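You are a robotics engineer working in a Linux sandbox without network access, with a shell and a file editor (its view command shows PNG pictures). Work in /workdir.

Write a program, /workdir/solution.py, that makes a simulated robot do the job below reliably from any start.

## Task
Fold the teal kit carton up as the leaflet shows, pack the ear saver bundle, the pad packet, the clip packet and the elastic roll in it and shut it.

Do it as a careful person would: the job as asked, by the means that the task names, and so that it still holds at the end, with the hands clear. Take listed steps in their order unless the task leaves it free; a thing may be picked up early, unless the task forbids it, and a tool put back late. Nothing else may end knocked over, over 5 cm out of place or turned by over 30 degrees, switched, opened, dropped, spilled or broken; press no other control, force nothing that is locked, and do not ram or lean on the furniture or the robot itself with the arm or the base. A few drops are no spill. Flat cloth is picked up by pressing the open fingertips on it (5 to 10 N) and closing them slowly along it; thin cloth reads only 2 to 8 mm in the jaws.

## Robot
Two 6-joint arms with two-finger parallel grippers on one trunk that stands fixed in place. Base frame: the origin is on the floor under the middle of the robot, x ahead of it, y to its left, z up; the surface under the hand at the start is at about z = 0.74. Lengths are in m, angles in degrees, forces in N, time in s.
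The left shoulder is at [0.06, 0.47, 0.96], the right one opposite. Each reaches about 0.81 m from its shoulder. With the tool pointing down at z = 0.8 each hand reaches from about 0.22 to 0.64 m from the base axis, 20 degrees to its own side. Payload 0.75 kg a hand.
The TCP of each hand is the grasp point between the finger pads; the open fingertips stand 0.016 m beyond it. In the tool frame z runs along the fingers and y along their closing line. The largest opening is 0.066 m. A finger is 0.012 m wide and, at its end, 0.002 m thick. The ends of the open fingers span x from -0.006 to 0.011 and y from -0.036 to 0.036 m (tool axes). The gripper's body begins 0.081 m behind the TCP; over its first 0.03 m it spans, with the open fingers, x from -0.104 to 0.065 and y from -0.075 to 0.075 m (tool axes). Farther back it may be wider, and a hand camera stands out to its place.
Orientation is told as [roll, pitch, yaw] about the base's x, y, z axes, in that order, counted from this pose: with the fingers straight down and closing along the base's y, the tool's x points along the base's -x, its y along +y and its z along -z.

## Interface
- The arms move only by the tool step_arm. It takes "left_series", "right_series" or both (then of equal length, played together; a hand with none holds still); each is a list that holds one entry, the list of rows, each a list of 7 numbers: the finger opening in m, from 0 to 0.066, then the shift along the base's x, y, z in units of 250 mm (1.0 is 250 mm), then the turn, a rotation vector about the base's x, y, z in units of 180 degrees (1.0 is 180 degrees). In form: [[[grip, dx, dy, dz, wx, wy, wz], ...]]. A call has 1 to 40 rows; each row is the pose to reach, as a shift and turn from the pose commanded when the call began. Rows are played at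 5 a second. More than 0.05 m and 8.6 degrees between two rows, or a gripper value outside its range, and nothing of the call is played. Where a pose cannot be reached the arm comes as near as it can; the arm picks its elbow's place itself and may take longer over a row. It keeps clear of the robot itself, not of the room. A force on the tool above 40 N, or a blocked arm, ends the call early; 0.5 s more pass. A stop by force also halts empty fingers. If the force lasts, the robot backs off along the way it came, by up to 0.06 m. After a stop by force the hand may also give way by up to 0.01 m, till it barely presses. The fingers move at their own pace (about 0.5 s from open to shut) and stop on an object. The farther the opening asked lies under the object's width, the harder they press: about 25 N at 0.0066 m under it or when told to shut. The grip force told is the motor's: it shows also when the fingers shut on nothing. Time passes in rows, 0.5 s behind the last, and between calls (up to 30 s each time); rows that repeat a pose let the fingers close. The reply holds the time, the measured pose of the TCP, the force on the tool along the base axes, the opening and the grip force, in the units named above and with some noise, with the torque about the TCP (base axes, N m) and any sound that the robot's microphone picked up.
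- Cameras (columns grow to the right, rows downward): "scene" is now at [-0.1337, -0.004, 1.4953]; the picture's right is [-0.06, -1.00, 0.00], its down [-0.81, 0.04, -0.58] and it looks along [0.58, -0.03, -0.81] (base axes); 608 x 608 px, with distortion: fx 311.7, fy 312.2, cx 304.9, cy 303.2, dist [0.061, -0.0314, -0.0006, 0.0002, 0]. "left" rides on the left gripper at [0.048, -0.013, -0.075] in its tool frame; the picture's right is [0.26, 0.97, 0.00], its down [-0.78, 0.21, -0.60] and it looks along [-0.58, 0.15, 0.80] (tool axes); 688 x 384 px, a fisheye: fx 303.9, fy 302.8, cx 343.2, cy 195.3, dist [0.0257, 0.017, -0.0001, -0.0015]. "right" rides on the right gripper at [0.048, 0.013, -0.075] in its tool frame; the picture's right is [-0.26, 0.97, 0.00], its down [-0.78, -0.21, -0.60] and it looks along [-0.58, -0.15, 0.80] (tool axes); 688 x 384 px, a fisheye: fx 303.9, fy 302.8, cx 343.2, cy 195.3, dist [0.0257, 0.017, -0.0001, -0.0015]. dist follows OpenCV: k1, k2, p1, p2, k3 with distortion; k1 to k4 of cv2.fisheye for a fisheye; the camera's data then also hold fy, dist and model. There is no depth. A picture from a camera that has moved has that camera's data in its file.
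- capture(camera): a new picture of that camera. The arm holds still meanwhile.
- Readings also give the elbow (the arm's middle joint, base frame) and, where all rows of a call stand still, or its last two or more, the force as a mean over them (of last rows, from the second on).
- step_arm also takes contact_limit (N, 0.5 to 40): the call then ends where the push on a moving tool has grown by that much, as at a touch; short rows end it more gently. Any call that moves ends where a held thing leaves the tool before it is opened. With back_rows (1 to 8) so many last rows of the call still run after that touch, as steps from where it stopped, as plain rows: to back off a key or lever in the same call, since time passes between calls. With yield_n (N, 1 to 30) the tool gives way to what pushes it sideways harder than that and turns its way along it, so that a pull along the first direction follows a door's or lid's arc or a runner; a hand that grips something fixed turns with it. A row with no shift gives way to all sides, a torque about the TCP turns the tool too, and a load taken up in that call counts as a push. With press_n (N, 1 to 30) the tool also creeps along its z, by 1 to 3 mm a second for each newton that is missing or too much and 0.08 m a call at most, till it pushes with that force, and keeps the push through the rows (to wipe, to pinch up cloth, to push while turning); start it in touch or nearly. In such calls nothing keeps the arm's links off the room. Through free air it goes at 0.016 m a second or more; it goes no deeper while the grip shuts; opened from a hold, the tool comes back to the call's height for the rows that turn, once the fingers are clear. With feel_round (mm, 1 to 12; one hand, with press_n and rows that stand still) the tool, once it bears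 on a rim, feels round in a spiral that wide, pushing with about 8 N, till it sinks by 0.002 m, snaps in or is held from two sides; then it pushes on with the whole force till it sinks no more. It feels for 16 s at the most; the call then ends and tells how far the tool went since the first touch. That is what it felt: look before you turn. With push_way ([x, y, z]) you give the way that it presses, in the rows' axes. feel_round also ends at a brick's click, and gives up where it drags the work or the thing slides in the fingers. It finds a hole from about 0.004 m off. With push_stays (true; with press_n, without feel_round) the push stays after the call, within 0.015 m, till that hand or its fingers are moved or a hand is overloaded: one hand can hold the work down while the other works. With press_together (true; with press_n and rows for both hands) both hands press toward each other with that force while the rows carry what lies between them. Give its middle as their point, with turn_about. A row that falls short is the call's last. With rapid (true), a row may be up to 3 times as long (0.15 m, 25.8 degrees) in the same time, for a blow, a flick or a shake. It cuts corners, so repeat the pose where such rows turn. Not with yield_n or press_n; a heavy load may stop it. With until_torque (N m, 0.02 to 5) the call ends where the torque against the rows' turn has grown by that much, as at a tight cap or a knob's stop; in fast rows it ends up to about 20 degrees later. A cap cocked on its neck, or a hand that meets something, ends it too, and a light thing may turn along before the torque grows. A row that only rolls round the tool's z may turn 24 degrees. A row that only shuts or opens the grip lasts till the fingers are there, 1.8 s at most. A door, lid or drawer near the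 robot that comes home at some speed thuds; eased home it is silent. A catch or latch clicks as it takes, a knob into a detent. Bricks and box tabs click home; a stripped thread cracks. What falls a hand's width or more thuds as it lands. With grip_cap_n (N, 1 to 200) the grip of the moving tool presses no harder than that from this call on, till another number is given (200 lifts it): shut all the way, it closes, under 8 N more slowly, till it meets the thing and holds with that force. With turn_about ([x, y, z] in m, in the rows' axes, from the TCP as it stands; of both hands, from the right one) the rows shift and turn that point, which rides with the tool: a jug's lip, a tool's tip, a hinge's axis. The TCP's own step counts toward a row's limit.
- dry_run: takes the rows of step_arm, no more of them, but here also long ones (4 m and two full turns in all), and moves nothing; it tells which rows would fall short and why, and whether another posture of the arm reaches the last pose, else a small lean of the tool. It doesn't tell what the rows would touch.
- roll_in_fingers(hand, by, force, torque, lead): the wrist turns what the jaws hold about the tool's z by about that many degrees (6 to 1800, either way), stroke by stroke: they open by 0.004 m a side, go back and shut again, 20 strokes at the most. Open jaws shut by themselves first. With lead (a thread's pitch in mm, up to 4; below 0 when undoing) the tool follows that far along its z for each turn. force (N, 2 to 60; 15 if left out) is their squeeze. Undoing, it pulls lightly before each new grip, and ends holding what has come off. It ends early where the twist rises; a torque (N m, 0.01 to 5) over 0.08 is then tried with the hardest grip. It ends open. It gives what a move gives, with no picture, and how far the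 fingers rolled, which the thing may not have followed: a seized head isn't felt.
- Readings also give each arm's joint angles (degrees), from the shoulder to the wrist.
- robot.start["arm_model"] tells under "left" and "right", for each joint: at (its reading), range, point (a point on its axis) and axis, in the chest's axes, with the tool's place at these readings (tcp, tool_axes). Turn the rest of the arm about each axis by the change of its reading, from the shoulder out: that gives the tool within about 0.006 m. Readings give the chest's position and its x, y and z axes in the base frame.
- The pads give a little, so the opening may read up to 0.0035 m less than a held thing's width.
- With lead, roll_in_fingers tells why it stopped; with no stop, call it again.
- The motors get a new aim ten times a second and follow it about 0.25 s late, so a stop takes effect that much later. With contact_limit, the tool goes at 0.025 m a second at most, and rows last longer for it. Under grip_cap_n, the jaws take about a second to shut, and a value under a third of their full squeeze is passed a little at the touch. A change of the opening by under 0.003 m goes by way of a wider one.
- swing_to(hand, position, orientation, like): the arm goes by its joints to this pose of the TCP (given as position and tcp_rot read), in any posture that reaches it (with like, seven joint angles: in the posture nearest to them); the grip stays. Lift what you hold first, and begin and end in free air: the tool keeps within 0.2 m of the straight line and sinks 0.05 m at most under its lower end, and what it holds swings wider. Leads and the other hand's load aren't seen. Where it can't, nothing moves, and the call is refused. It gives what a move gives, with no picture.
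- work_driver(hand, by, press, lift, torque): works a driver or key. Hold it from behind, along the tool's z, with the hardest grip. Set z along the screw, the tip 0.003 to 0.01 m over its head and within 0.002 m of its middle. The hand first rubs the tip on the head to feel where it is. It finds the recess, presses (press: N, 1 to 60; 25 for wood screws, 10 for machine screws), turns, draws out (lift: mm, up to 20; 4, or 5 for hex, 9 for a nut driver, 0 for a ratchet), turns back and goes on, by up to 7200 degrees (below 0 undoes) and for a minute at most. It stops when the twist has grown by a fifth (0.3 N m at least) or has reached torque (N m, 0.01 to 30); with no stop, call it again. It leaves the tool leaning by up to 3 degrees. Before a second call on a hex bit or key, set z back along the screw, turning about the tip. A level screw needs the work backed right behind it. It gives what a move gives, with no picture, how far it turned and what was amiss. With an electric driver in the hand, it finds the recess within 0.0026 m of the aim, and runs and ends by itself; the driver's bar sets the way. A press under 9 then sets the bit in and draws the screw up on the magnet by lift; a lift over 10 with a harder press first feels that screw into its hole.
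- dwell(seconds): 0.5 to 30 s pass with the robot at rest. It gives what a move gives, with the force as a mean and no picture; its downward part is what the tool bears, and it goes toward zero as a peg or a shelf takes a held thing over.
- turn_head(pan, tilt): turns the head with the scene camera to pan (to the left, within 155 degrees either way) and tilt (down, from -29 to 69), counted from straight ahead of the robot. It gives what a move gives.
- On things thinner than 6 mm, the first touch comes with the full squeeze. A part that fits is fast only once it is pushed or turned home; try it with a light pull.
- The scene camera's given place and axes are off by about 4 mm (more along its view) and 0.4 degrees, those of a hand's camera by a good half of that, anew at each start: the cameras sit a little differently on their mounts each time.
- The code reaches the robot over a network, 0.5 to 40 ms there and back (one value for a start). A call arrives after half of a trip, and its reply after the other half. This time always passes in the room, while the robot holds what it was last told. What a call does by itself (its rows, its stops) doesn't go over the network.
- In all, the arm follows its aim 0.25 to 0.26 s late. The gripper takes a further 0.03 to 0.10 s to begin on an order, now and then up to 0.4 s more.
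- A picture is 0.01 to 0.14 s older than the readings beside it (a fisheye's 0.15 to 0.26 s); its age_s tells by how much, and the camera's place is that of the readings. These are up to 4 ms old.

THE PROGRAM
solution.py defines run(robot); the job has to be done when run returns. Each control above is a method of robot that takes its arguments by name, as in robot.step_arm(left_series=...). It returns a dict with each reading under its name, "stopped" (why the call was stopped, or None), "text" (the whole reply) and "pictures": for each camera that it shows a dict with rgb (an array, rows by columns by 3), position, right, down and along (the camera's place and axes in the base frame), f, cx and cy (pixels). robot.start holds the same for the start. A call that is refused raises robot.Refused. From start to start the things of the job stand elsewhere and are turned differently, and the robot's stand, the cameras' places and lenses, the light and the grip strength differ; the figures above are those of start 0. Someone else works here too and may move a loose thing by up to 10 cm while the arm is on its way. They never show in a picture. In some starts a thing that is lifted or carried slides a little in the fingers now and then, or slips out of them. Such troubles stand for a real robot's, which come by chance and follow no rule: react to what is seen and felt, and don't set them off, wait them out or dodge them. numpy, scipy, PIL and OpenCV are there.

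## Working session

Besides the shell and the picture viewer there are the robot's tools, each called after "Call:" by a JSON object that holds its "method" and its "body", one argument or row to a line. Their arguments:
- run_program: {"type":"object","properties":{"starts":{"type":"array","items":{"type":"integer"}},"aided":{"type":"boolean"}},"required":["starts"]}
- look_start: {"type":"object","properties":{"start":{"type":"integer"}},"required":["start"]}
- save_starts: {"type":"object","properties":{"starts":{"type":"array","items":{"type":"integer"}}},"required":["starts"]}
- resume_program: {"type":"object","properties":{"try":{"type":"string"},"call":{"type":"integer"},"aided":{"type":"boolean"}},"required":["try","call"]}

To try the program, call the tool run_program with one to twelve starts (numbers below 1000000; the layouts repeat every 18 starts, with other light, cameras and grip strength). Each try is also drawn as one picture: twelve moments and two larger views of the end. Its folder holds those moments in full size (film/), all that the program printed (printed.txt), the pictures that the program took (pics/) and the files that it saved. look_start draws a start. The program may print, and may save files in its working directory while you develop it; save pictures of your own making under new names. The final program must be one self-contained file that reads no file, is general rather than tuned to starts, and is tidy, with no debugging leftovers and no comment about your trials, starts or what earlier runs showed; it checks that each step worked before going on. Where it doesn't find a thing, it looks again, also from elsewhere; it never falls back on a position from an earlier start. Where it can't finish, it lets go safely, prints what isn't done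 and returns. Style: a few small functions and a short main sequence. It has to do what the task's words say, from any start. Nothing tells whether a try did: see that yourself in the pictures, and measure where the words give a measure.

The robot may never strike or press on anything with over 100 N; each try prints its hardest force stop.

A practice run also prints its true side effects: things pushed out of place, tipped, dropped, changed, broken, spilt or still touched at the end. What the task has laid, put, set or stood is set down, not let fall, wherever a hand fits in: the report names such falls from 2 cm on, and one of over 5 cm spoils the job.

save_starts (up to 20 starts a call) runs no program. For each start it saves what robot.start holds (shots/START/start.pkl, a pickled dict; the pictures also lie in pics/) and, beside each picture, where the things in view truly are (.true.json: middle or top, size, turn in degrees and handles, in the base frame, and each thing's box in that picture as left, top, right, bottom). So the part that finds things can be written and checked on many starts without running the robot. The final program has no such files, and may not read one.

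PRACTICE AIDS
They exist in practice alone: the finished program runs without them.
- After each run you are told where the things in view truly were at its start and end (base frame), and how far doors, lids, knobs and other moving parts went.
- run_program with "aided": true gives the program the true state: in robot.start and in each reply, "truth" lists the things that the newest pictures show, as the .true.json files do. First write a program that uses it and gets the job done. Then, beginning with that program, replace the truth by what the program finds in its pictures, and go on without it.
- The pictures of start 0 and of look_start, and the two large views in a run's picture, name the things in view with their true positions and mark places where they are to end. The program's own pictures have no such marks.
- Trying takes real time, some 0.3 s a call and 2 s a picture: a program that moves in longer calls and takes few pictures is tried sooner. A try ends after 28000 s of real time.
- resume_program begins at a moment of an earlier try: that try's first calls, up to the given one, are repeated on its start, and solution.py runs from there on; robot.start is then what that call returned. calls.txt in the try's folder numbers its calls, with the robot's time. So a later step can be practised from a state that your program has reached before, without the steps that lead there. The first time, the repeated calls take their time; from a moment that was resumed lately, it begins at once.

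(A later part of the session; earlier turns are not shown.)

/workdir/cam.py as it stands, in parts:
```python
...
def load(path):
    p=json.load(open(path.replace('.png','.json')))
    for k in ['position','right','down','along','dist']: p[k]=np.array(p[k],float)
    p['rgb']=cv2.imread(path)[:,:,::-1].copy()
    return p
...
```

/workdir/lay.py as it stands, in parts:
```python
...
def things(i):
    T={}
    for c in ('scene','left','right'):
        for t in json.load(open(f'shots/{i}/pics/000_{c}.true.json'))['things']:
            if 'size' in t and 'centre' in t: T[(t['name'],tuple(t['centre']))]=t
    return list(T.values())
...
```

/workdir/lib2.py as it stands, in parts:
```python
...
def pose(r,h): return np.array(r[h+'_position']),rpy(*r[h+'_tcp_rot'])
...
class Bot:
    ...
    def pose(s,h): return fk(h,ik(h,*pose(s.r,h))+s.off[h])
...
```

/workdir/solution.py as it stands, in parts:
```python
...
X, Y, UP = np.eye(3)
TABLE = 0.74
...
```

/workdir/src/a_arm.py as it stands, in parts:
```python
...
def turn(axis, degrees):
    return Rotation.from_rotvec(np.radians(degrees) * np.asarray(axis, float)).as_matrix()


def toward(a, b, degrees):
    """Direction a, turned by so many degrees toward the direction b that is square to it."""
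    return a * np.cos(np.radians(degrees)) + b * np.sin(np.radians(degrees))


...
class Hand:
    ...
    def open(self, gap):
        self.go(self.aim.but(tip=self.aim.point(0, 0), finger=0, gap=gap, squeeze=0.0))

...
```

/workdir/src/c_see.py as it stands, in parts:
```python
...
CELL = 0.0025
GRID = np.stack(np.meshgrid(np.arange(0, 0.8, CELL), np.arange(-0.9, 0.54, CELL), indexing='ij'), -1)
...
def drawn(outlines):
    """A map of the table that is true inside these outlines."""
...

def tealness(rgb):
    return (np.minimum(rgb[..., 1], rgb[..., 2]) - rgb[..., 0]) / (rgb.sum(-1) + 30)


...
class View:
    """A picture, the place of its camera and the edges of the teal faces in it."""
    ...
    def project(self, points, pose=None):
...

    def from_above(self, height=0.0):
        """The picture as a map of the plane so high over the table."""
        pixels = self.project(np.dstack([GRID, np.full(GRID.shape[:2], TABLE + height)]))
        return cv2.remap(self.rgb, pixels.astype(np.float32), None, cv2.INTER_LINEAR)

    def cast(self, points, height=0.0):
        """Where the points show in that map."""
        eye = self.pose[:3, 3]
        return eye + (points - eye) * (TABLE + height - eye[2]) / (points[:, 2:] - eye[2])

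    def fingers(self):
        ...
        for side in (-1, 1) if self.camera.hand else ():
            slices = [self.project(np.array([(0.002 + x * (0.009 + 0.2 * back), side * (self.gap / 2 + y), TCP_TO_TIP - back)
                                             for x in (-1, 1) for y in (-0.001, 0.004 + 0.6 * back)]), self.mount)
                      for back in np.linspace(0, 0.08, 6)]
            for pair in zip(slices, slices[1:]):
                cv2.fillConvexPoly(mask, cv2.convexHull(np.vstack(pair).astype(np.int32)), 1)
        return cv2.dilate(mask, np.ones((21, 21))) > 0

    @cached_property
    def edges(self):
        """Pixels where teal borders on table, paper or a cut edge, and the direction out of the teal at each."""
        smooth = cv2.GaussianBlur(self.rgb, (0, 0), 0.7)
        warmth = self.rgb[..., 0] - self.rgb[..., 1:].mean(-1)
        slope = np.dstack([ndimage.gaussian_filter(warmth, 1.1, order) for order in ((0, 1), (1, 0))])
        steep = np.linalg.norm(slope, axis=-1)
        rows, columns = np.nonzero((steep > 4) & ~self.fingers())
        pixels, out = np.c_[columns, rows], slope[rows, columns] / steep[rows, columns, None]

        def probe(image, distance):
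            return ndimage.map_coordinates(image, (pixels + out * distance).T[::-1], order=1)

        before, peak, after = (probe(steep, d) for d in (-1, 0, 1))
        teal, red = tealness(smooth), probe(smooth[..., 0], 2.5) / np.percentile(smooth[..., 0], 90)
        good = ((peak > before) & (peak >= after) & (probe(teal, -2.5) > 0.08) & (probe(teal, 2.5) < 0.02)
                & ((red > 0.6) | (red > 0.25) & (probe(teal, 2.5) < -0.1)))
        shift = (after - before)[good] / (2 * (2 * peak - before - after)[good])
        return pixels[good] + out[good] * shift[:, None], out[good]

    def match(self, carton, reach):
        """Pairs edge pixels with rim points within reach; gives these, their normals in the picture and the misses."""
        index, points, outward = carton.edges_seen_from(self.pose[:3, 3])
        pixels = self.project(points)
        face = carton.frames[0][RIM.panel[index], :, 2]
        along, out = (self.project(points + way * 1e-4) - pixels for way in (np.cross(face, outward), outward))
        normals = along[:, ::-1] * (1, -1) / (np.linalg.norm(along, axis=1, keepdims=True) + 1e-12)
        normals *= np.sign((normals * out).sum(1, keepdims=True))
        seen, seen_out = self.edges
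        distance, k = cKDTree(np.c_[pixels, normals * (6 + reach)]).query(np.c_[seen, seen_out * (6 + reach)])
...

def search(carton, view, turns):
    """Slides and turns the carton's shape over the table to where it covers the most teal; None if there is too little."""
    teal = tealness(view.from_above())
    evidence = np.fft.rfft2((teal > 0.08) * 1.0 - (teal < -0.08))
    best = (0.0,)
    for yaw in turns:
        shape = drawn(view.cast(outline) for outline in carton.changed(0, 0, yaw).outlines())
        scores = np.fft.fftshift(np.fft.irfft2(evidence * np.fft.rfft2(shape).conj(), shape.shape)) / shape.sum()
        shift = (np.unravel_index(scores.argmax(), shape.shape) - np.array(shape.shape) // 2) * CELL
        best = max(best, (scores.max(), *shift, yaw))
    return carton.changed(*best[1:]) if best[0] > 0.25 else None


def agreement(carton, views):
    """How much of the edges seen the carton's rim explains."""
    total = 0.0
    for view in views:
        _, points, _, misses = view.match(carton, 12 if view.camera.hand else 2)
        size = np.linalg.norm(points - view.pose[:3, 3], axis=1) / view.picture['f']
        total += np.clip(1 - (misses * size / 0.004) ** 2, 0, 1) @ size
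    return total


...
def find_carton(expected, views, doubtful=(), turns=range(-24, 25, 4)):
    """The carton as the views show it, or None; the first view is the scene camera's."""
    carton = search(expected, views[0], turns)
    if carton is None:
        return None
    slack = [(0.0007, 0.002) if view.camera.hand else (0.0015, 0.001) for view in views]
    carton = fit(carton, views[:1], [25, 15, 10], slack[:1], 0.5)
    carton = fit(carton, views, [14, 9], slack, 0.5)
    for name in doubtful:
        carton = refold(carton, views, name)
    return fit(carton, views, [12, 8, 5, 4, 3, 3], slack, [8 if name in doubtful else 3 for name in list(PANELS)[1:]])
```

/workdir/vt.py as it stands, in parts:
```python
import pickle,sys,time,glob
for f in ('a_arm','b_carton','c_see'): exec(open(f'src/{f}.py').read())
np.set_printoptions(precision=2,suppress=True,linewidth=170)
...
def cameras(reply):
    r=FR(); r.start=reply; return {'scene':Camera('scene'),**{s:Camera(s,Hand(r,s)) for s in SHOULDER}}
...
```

View /workdir/pics/a.png

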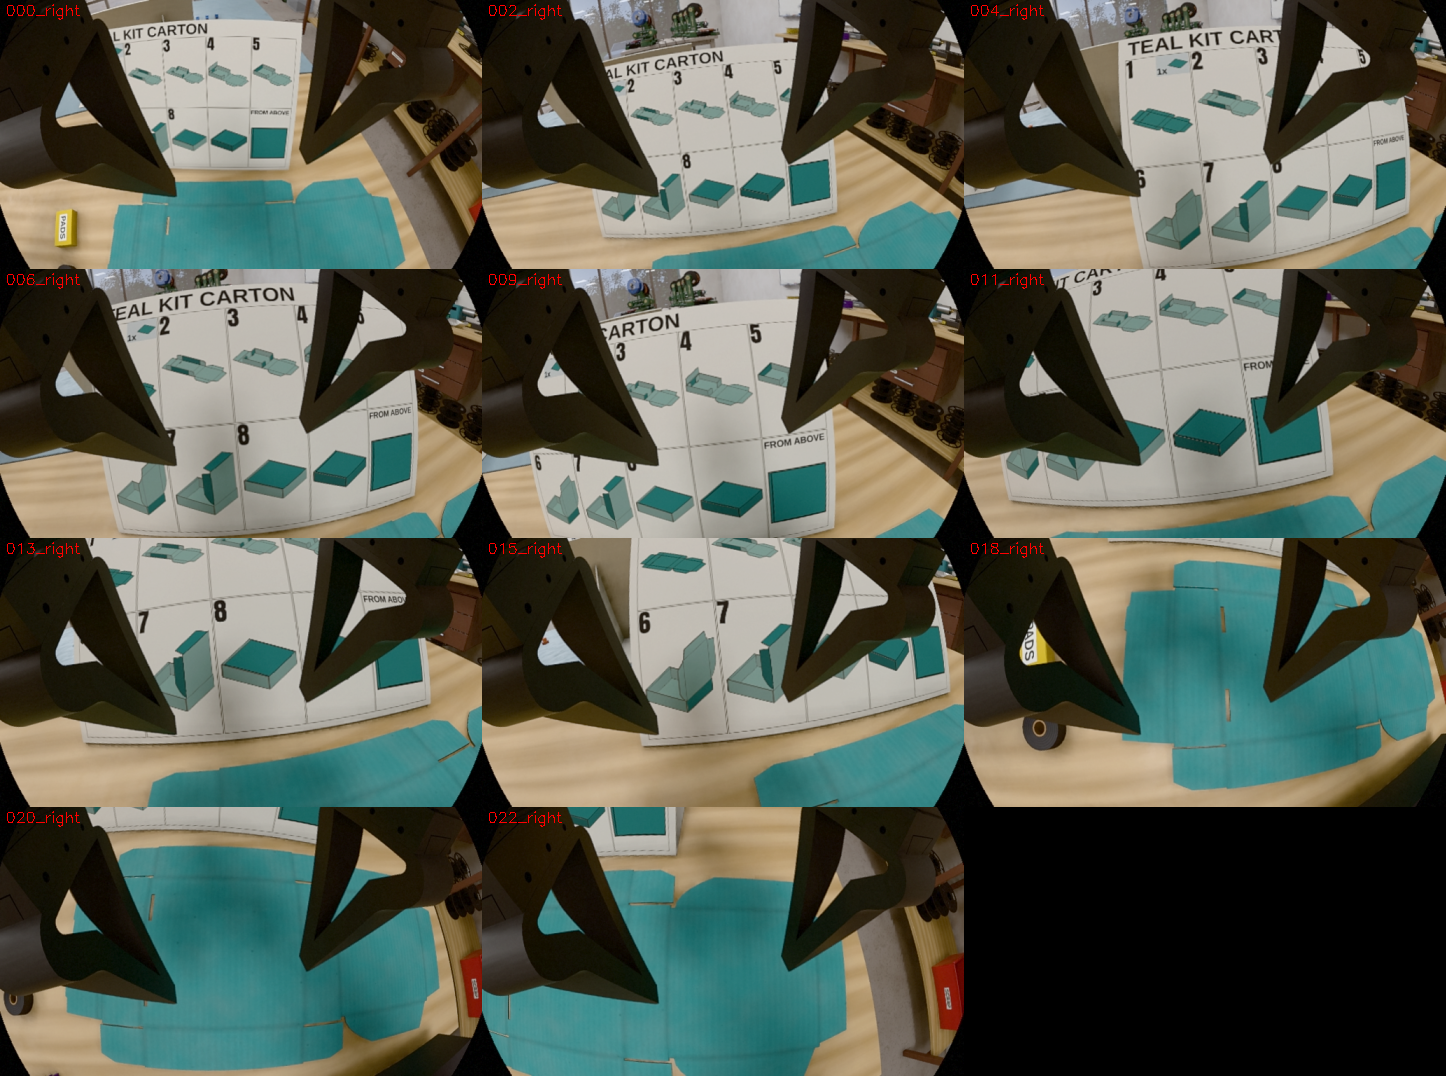

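```bash
cd /workdir; cat > t.py <<'E'
exec(open('vt.py').read())
import json
from lay import things
rows={}
ims=[]
for i in range(18):
    s=pickle.load(open(f'shots/{i}/start.pkl','rb')); C=cameras(s)
    T=things(i)
    v=View(C['scene'],s['pictures']['scene'])
    m=v.from_above(0.02)
    ims.append(m[60:290,300:570][::-1,::-1,::-1].astype('uint8'))
    wood=np.median(m[90:220,300:480].reshape(-1,3),0)
    rows.setdefault('wood',[]).append(wood)
    for t in T:
        if t['name'] in('leaflet',) or 'teal kit carton ' in t['name']: continue
        a=np.radians(t['yaw']); R=turn(UP,t['yaw']); L,W,H=t['size']
        P=np.array([[x*L/2,y*W/2,H/2] for x,y in ([(-.75,0),(.75,0),(-.5,0),(.5,0)] if 'bundle' in t['name'] else [(-.6,0),(.6,0),(0,.6),(0,-.6)] if 'packet' not in t['name'] else [(-.5,.8),(.5,.8),(-.5,-.8),(.5,-.8)])])@R.T+t['centre']
        px=np.round(v.project(P)).astype(int)
        if (px>=0).all() and (px<608).all(): rows.setdefault(t['name'],[]).append(np.median(v.rgb[px[:,1],px[:,0]],0))
    print(i,[(t['name'][:4],np.round(t['centre'],3).tolist(),round(t['yaw'])) for t in T if t['name'] in('shield visor',)][:1], [t['size'] for t in T if t['name']=='shield visor'][:1])
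for k,v in rows.items():
    v=np.array(v); c=v/v.sum(1,keepdims=True); print(k,len(v),np.median(v,0),'chroma',np.percentile(c,[10,50,90],axis=0).round(2).T.tolist())
cv2.imwrite('pics/a.png',np.vstack([np.hstack(ims[i:i+6]) for i in range(0,18,6)]))
E
python3 t.py
```

```text
0 [('shie', [0.499, 0.391, 0.82], -93)] [[0.182, 0.064, 0.16]]
1 [] []
2 [] []
3 [] []
4 [('shie', [0.499, 0.391, 0.82], -93)] [[0.182, 0.064, 0.16]]
5 [] []
6 [('shie', [0.499, 0.491, 0.82], -93)] [[0.182, 0.064, 0.16]]
7 [('shie', [0.499, 0.49, 0.82], -93)] [[0.182, 0.064, 0.16]]
8 [] []
9 [('shie', [0.499, 0.491, 0.82], -93)] [[0.182, 0.064, 0.16]]
10 [] []
11 [] []
12 [] []
13 [] []
14 [] []
15 [] []
16 [('shie', [0.499, 0.44, 0.82], -93)] [[0.182, 0.064, 0.16]]
17 [] []
wood 18 [192.26 156.9  120.02] chroma [[0.39, 0.41, 0.42], [0.33, 0.34, 0.34], [0.25, 0.25, 0.27]]
teal kit carton 18 [ 41.25 123.   123.25] chroma [[0.12, 0.14, 0.16], [0.42, 0.43, 0.45], [0.41, 0.43, 0.44]]
ear saver bundle 18 [110.25  92.75 145.25] chroma [[0.31, 0.33, 0.35], [0.23, 0.26, 0.3], [0.36, 0.41, 0.45]]
pad packet 18 [207.25 178.75  72.75] chroma [[0.4, 0.45, 0.49], [0.36, 0.38, 0.41], [0.11, 0.17, 0.24]]
clip packet 18 [ 90.75 123.5   91.  ] chroma [[0.24, 0.31, 0.36], [0.36, 0.4, 0.47], [0.27, 0.29, 0.32]]
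elastic roll 18 [49. 46. 41.] chroma [[0.34, 0.38, 0.42], [0.32, 0.33, 0.34], [0.25, 0.29, 0.32]]
wide pad 24 [89.   79.75 66.  ] chroma [[0.36, 0.38, 0.4], [0.33, 0.34, 0.35], [0.26, 0.28, 0.29]]
shield visor 6 [127.5 127.  111.5] chroma [[0.33, 0.35, 0.37], [0.34, 0.35, 0.35], [0.29, 0.3, 0.32]]
chin guard 4 [133.75  70.5   28.75] chroma [[0.47, 0.54, 0.66], [0.28, 0.31, 0.34], [0.06, 0.13, 0.19]]
temple pad 3 [201. 169.  72.] chroma [[0.42, 0.44, 0.45], [0.37, 0.38, 0.39], [0.17, 0.18, 0.22]]
```

View /workdir/pics/a.png

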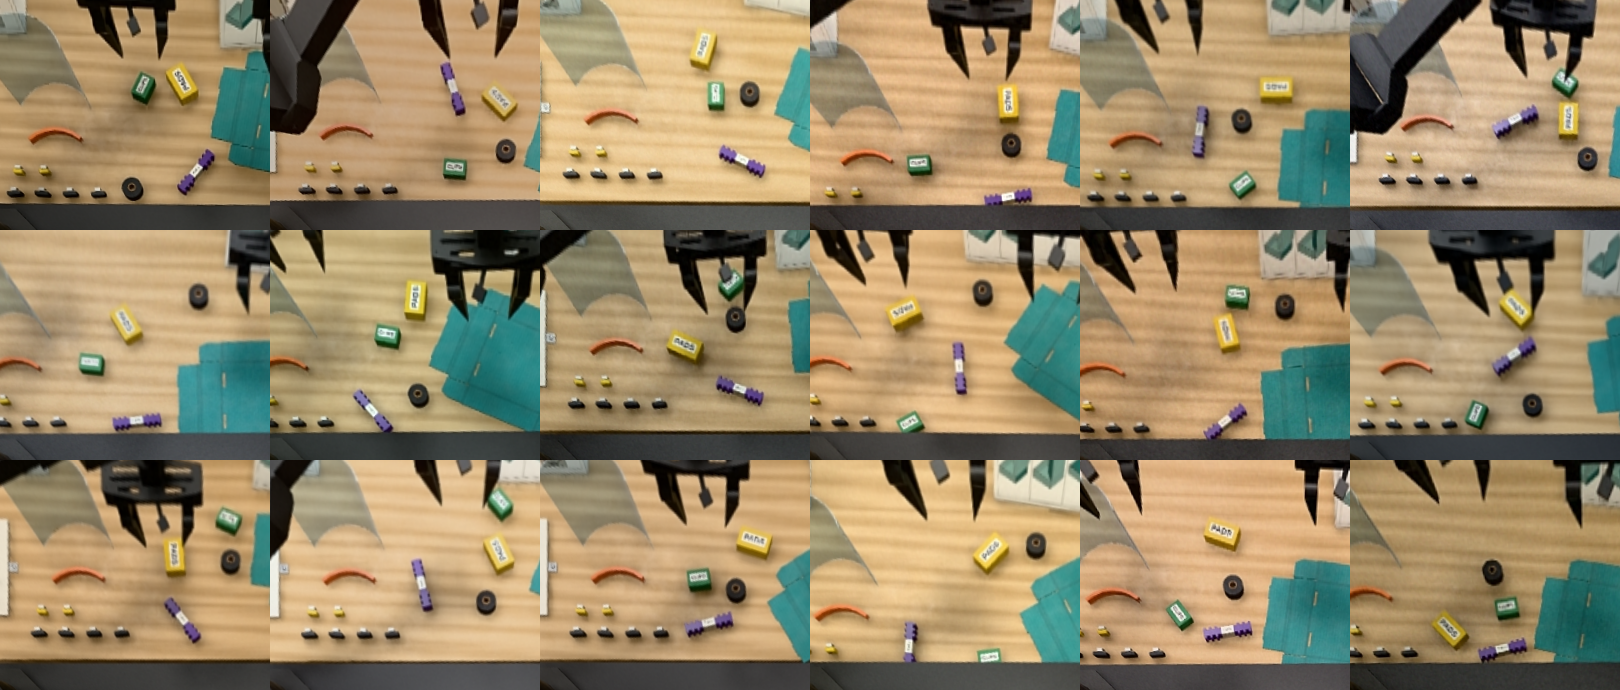

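```bash
cd /workdir; cp src/c_see.py old/c_see_v1.py; python3 - <<'E'
s=open('src/c_see.py').read()
a=s.index('def search('); b=s.index('def agreement(')
s=s[:a]+'''def search(thing, view, evidence, turns, rim=0):
    """Slides and turns a thing's shape over a map of evidence for it, which counts against it in a rim of so many cells.

    Returns the thing where it fits best, or None if it fits nowhere.
    """
    spectrum, best = np.fft.rfft2(cv2.GaussianBlur(evidence * 1.0, (0, 0), 1)), (0.0,)
    for yaw in turns:
        shape = drawn(view.cast(outline) for outline in thing.changed(0, 0, yaw).outlines())
        template = np.fft.rfft2(2.0 * shape - widened(shape, rim * CELL)).conj() / shape.sum()
        scores = np.fft.fftshift(np.fft.irfft2(spectrum * template, shape.shape))
        shift = (np.unravel_index(scores.argmax(), shape.shape) - np.array(shape.shape) // 2) * CELL
        best = max(best, (scores.max(), *shift, yaw))
    search.score = best[0]  # DEBUG
    return thing.changed(*best[1:]) if best[0] > 0.22 else None


'''+s[b:]
s=s.replace('''def tealness(rgb):''','''def widened(chart, margin):
    return cv2.dilate(chart.astype(np.uint8), cv2.getStructuringElement(cv2.MORPH_ELLIPSE, (1 + 2 * round(margin / CELL),) * 2)) > 0


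def marked(chart, points):
    cells = np.clip(np.round((points[..., :2] - GRID[0, 0]) / CELL), 0, np.subtract(chart.shape, 1)).astype(int)
    return chart[cells[..., 0], cells[..., 1]]


def tealness(rgb):''')
s=s.replace('''    def from_above(self, height=0.0):
        """The picture as a map of the plane so high over the table."""
        pixels = self.project(np.dstack([GRID, np.full(GRID.shape[:2], TABLE + height)]))
        return cv2.remap(self.rgb, pixels.astype(np.float32), None, cv2.INTER_LINEAR)

    def cast(self, points, height=0.0):
        """Where the points show in that map."""
        eye = self.pose[:3, 3]
        return eye + (points - eye) * (TABLE + height - eye[2]) / (points[:, 2:] - eye[2])
''','''    @cached_property
    def colours(self):
        """Maps of the table that tell where each colour shows, judged against the colour of the wood."""
        r, g, b = np.moveaxis(self.rgb, -1, 0) / (self.rgb.sum(-1) + 30)
        wood = np.median(self.rgb[(abs(r - b - 0.17) < 0.09) & (abs(g - b - 0.09) < 0.06) & (r + g + b > 0.88)], 0)
        pixels = self.project(np.dstack([GRID, np.full(GRID.shape[:2], TABLE)])).astype(np.float32)
        picture = np.where(self.fingers()[..., None], np.nan, self.rgb / wood * (0.41, 0.34, 0.25))
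        chart = cv2.remap(picture, pixels, None, cv2.INTER_LINEAR, borderValue=(np.nan,) * 3)
        light = chart.sum(-1)
        r, g, b = np.moveaxis(chart, -1, 0) / (light + 0.02)
        return {'wood': (abs(r - g - 0.07) < 0.04) & (abs(g - b - 0.09) < 0.045) & (light > 0.45),
                'teal': (b - r > 0.08) & (abs(g - b) < 0.06),
                'purple': (b - g > 0.05) & (r > g),
                'yellow': (g - b > 0.125) & (abs(r - g - 0.07) < 0.07) & (light > 0.4),
                'green': (g - r > 0.04) & (g - b > 0.06),
                'black': (light < 0.48) & (abs(r - b) < 0.12) & (abs(g - b - 0.02) < 0.06)}

    def cast(self, points):
        """Where the points show in those maps."""
        eye = self.pose[:3, 3]
        return eye + (points - eye) * (TABLE - eye[2]) / (points[..., 2:] - eye[2])
''')
s=s.replace("carton = search(expected, views[0], turns)","carton = search(expected, views[0], 1.0 * views[0].colours['teal'] - views[0].colours['wood'], turns)")
open('src/c_see.py','w').write(s)
E
cat > src/b_kit.py <<'E'


# ---------------------------------------------------------------- the kit

def rectangle(length, width):
    return np.array([(1, 1, 0), (-1, 1, 0), (-1, -1, 0), (1, -1, 0)]) * (length / 2, width / 2, 0)


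class Part(namedtuple('Part', 'name colour length width x y yaw', defaults=(0.42, 0.1, 0.0))):
    HEIGHT = 0.021

    @property
    def middle(self):
        return np.array([self.x, self.y, TABLE])

    @property
    def round(self):
        return self.length == self.width

    def changed(self, x, y, yaw):
        return self._replace(x=self.x + x, y=self.y + y, yaw=self.yaw + yaw)

    def outlines(self):
        foot = rectangle(self.length, self.width)
        if self.round:
            foot = np.array([toward(X, Y, angle) for angle in range(0, 360, 20)]) * self.width / 2
        foot = foot @ turn(UP, self.yaw).T + self.middle
        return [np.r_[foot, foot + UP * self.HEIGHT]]


KIT = [Part('ear saver bundle', 'purple', 0.12, 0.024), Part('pad packet', 'yellow', 0.08, 0.048),
       Part('clip packet', 'green', 0.056, 0.04), Part('elastic roll', 'black', 0.05, 0.05)]
E
cat >> src/c_see.py <<'E'


def find_part(expected, view, within):
    """The part as the view shows it within that distance of where it is expected, or None."""
    evidence = view.colours[expected.colour] * 1.0
    evidence[np.linalg.norm(GRID - expected.middle[:2], axis=-1) > within + expected.length] = 0
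    part = search(expected, view, evidence, [0] if expected.round else range(0, 180, 12), 4)
    return part and search(part, view, evidence, [0] if part.round else range(-16, 17, 2), 4)
E
sed -i "s/('a_arm','b_carton','c_see')/('a_arm','b_carton','b_kit','c_see')/" vt.py
cat > t.py <<'E'
exec(open('vt.py').read())
from lay import things
ims=[]
COL={'wood':(90,130,160),'teal':(140,140,0),'purple':(200,0,200),'yellow':(0,255,255),'green':(0,200,0),'black':(0,0,0)}
def paint(v):
    im=np.full((*GRID.shape[:2],3),255,'uint8')
    for k,c in COL.items(): im[v.colours[k]]=c
    return im
for i in range(18):
    s=pickle.load(open(f'shots/{i}/start.pkl','rb')); C=cameras(s)
    T={t['name']:t for t in things(i)}
    v=View(C['scene'],s['pictures']['scene']); t0=time.time(); o=''
    for p in KIT:
        f=find_part(p,v,0.3); t=T[p.name]
        o+=' | %.2f '%search.score+('%3.0f %3.0f %3.0f'%(*(f.middle-t['centre'])[:2]*1000,0 if p.round else (f.yaw-t['yaw']+90)%180-90) if f else 'None       ')
    print('%2d'%i,o,'%.1fs'%(time.time()-t0))
    ims.append(paint(v)[60:290,300:570][::-1,::-1])
cv2.imwrite('pics/a.png',np.vstack([np.hstack(ims[i:i+6]) for i in range(0,18,6)]))
E
python3 t.py
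```

```text
 0  | 0.55   1   2  -1 | 0.55   2  -3   1 | 0.57   2   1  -2 | 0.53 -62 142   0 0.2s
 1  | 0.56  17   1  -1 | 0.40  15  -1   3 | 0.51  15  -1   5 | 0.52 -137 408   0 0.2s
 2  | 0.50  -1  10  -3 | 0.52  -3  10   0 | 0.47   0  11   0 | 0.53 -310 -119   0 0.2s
 3  | 0.51  -2   2   2 | 0.46  11   2   4 | 0.50  -1  -1  -2 | 0.52 601 292   0 0.2s
 4  | 0.47  -9   2   3 | 0.51 -10   2  -6 | 0.48  -6   2   0 | 0.52 -252 210   0 0.2s
 5  | 0.46 -16  -2   2 | 0.53  -2   1   1 | 0.54 -15  -1  -4 | 0.52 618 376   0 0.2s
 6  | 0.49   4   5   0 | 0.55   6   4   3 | 0.53   6   6   6 | 0.55 420 -144   0 0.2s
 7  | 0.56   5  10  -1 | 0.58  10  12   0 | 0.54   9  14   1 | 0.53 -113 194   0 0.2s
 8  | 0.53   2  -3   1 | 0.49  13   2   0 | 0.50   4  -2  -3 | 0.56 204 152   0 0.2s
 9  | 0.53   2   4   0 | 0.44  16   9  -8 | 0.42   5   6  -1 | 0.58 -384 107   0 0.2s
10  | 0.53 -11  -4   2 | 0.50 -11  -6   1 | 0.50 -12  -6   6 | 0.52 -375 305   0 0.2s
11  | 0.49   3  -1   5 | 0.55   4   3   3 | 0.53   4   1   0 | 0.60 432 -25   0 0.2s
12  | 0.52   4  -7   2 | 0.50   6  -6  -4 | 0.43   4  -8  -4 | 0.60 198  94   0 0.2s
13  | 0.54   3  -8   0 | 0.55   3 -11   2 | 0.53   7  -9  -5 | 0.56 -175 -134   0 0.2s
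14  | 0.50   4  -4   2 | 0.55   4  -6   0 | 0.52   5  -5   0 | 0.52 -204 296   0 0.2s
15  | 0.37  22  11   3 | 0.50  -5   9 -64 | 0.21 None        | 0.54 -312 -87   0 0.2s
16  | 0.51   3   6   1 | 0.49   4   9  -3 | 0.53   2   8  -1 | 0.56 -216 -269   0 0.2s
17  | 0.50   7  -0   2 | 0.50  13   9   3 | 0.54   8   1  -2 | 0.53 -248 170   0 0.2s
```

View /workdir/pics/a.png

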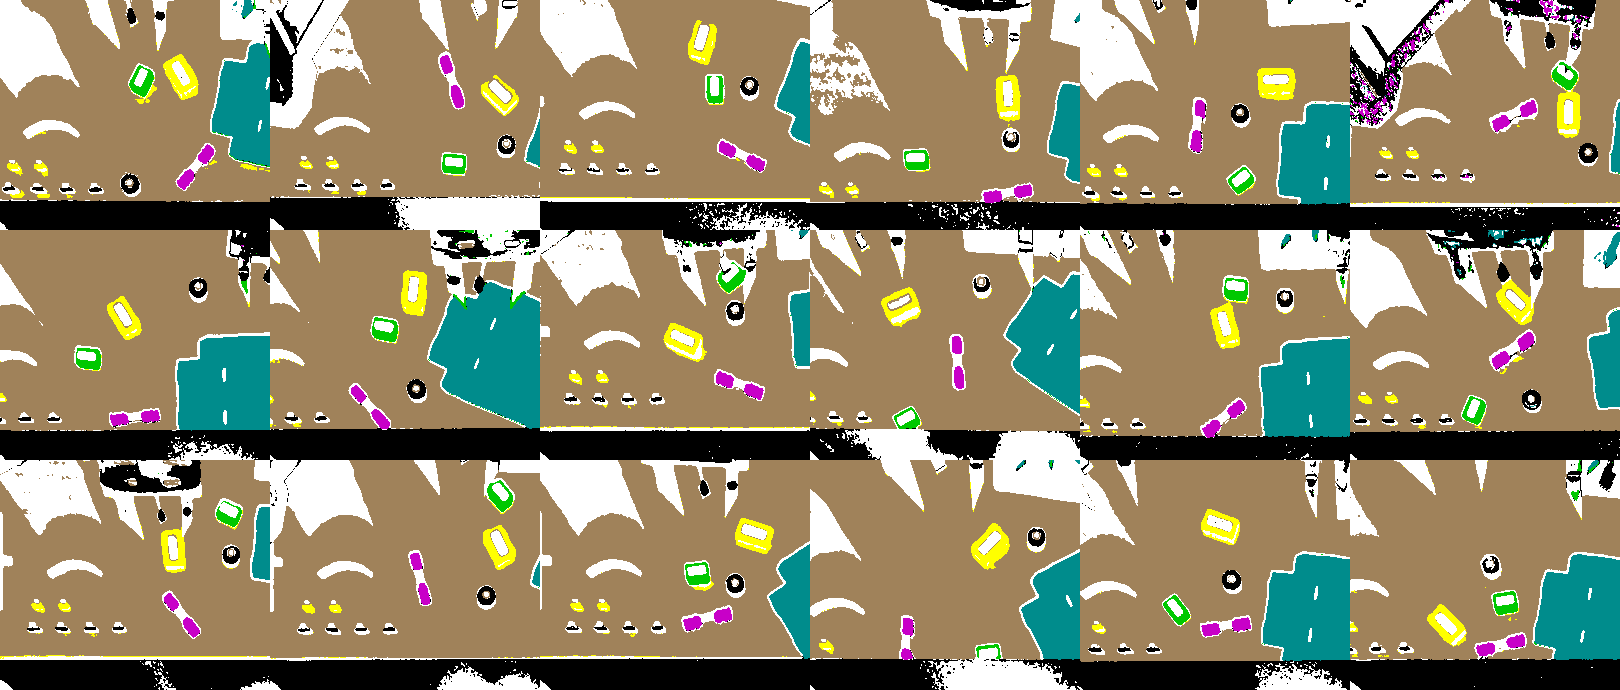

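```bash
cd /workdir; python3 - <<'E'
s=open('src/c_see.py').read()
a=s.index("        r, g, b = np.moveaxis(chart, -1, 0)"); b=s.index("    def cast(")
s=s[:a]+'''        r, g, b = np.moveaxis(chart, -1, 0) / np.maximum(light, 0.45)
        return {'wood': (abs(r - b - 0.185) < 0.075) & (abs(g - b - 0.1) < 0.055) & (light > 0.45),
                'teal': (b - r > 0.08) & (abs(g - b) < 0.06),
                'purple': (b - g > 0.05) & (r > g),
                'yellow': np.where(abs(r - g - 0.07) < 0.07, np.clip(((g - b - 0.1) * light) / 0.1, 0, 1), 0),
                'green': (g - r > 0.04) & (g - b > 0.06),
                'black': (light < 0.5) & (np.ptp([r, g, b], axis=0) < 0.13)}

'''+s[b:]
open('src/c_see.py','w').write(s)
s=open('t.py').read()
s=s.replace("im[v.colours[k]]=c","im[v.colours[k]>.5]=c")
s+='''
ims=[]
for i in range(18):
    s=pickle.load(open(f'shots/{i}/start.pkl','rb')); C=cameras(s)
    v=View(C['left'],s['pictures']['left']); ims.append(paint(v)[60:290,300:570][::-1,::-1])
cv2.imwrite('pics/a.png',np.vstack([cv2.imread('pics/a.png')]+[np.hstack(ims[i:i+6]) for i in range(0,18,6)]))
'''
open('t.py','w').write(s)
E
python3 t.py
```

```text
 0  | 0.54   3  -1  -1 | 0.53   5  -3   1 | 0.57   4   1   2 | 0.70 418  72   0 0.4s
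 1  | 0.56  17   1  -1 | 0.28  15  -1   3 | 0.48  15  -1  -5 | 0.69 366 188   0 0.4s
 2  | 0.49  -1  10  -3 | 0.41  -1  10  -2 | 0.46   3  11   0 | 0.56  -2  11   0 0.4s
 3  | 0.51  -2   2   2 | 0.45  -2  -0   4 | 0.49  -1  -1  -2 | 0.61 336 180   0 0.3s
 4  | 0.46  -9   2   1 | 0.52  -8   2   0 | 0.48  -6   4   0 | 0.59 -10   2   0 0.4s
 5  | 0.44 -16  -2   2 | 0.50 -12   1   1 | 0.50 -15  -1  -4 | 0.66 -15   1   0 0.4s
 6  | 0.48   4   5   0 | 0.46   8   6   1 | 0.53   6   6   6 | 0.61 117 -98   0 0.4s
 7  | 0.56   4  10  -1 | 0.57  12  12   0 | 0.53   9  14   1 | 0.67   7  11   0 0.3s
 8  | 0.53   2  -3   1 | 0.53   5  -1  -2 | 0.48   4  -2  -3 | 0.67   2  -1   0 0.3s
 9  | 0.52   2   4   0 | 0.42  16   9  -8 | 0.42   5   6  -1 | 0.60 138 -100   0 0.3s
10  | 0.52 -11  -4   2 | 0.49 -11  -6   1 | 0.50 -12  -6   6 | 0.54 -12  -2   0 0.4s
11  | 0.48   3  -1   5 | 0.56   5   3   3 | 0.53   3   1   2 | 0.71   2  -1   0 0.3s
12  | 0.52   4  -7   2 | 0.47  16  -4  -4 | 0.43   6  -8  -4 | 0.54 193 294   0 0.3s
13  | 0.53   3  -8   0 | 0.44   3 -11   2 | 0.52   7  -9  -5 | 0.73 350 143   0 0.3s
14  | 0.48   4  -4   2 | 0.47   6  -6   0 | 0.51   8  -5   0 | 0.64   3  -4   0 0.3s
15  | 0.37  21  11   3 | 0.48  13   7  -2 | 0.21 None        | 0.69 160 326   0 0.3s
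16  | 0.50   3   6   1 | 0.39   4   9   1 | 0.54   4   8  -1 | 0.64   5   9   0 0.3s
17  | 0.49   7  -0   2 | 0.53   8   4   3 | 0.53   8   1  -2 | 0.68   4   1   0 0.3s
```

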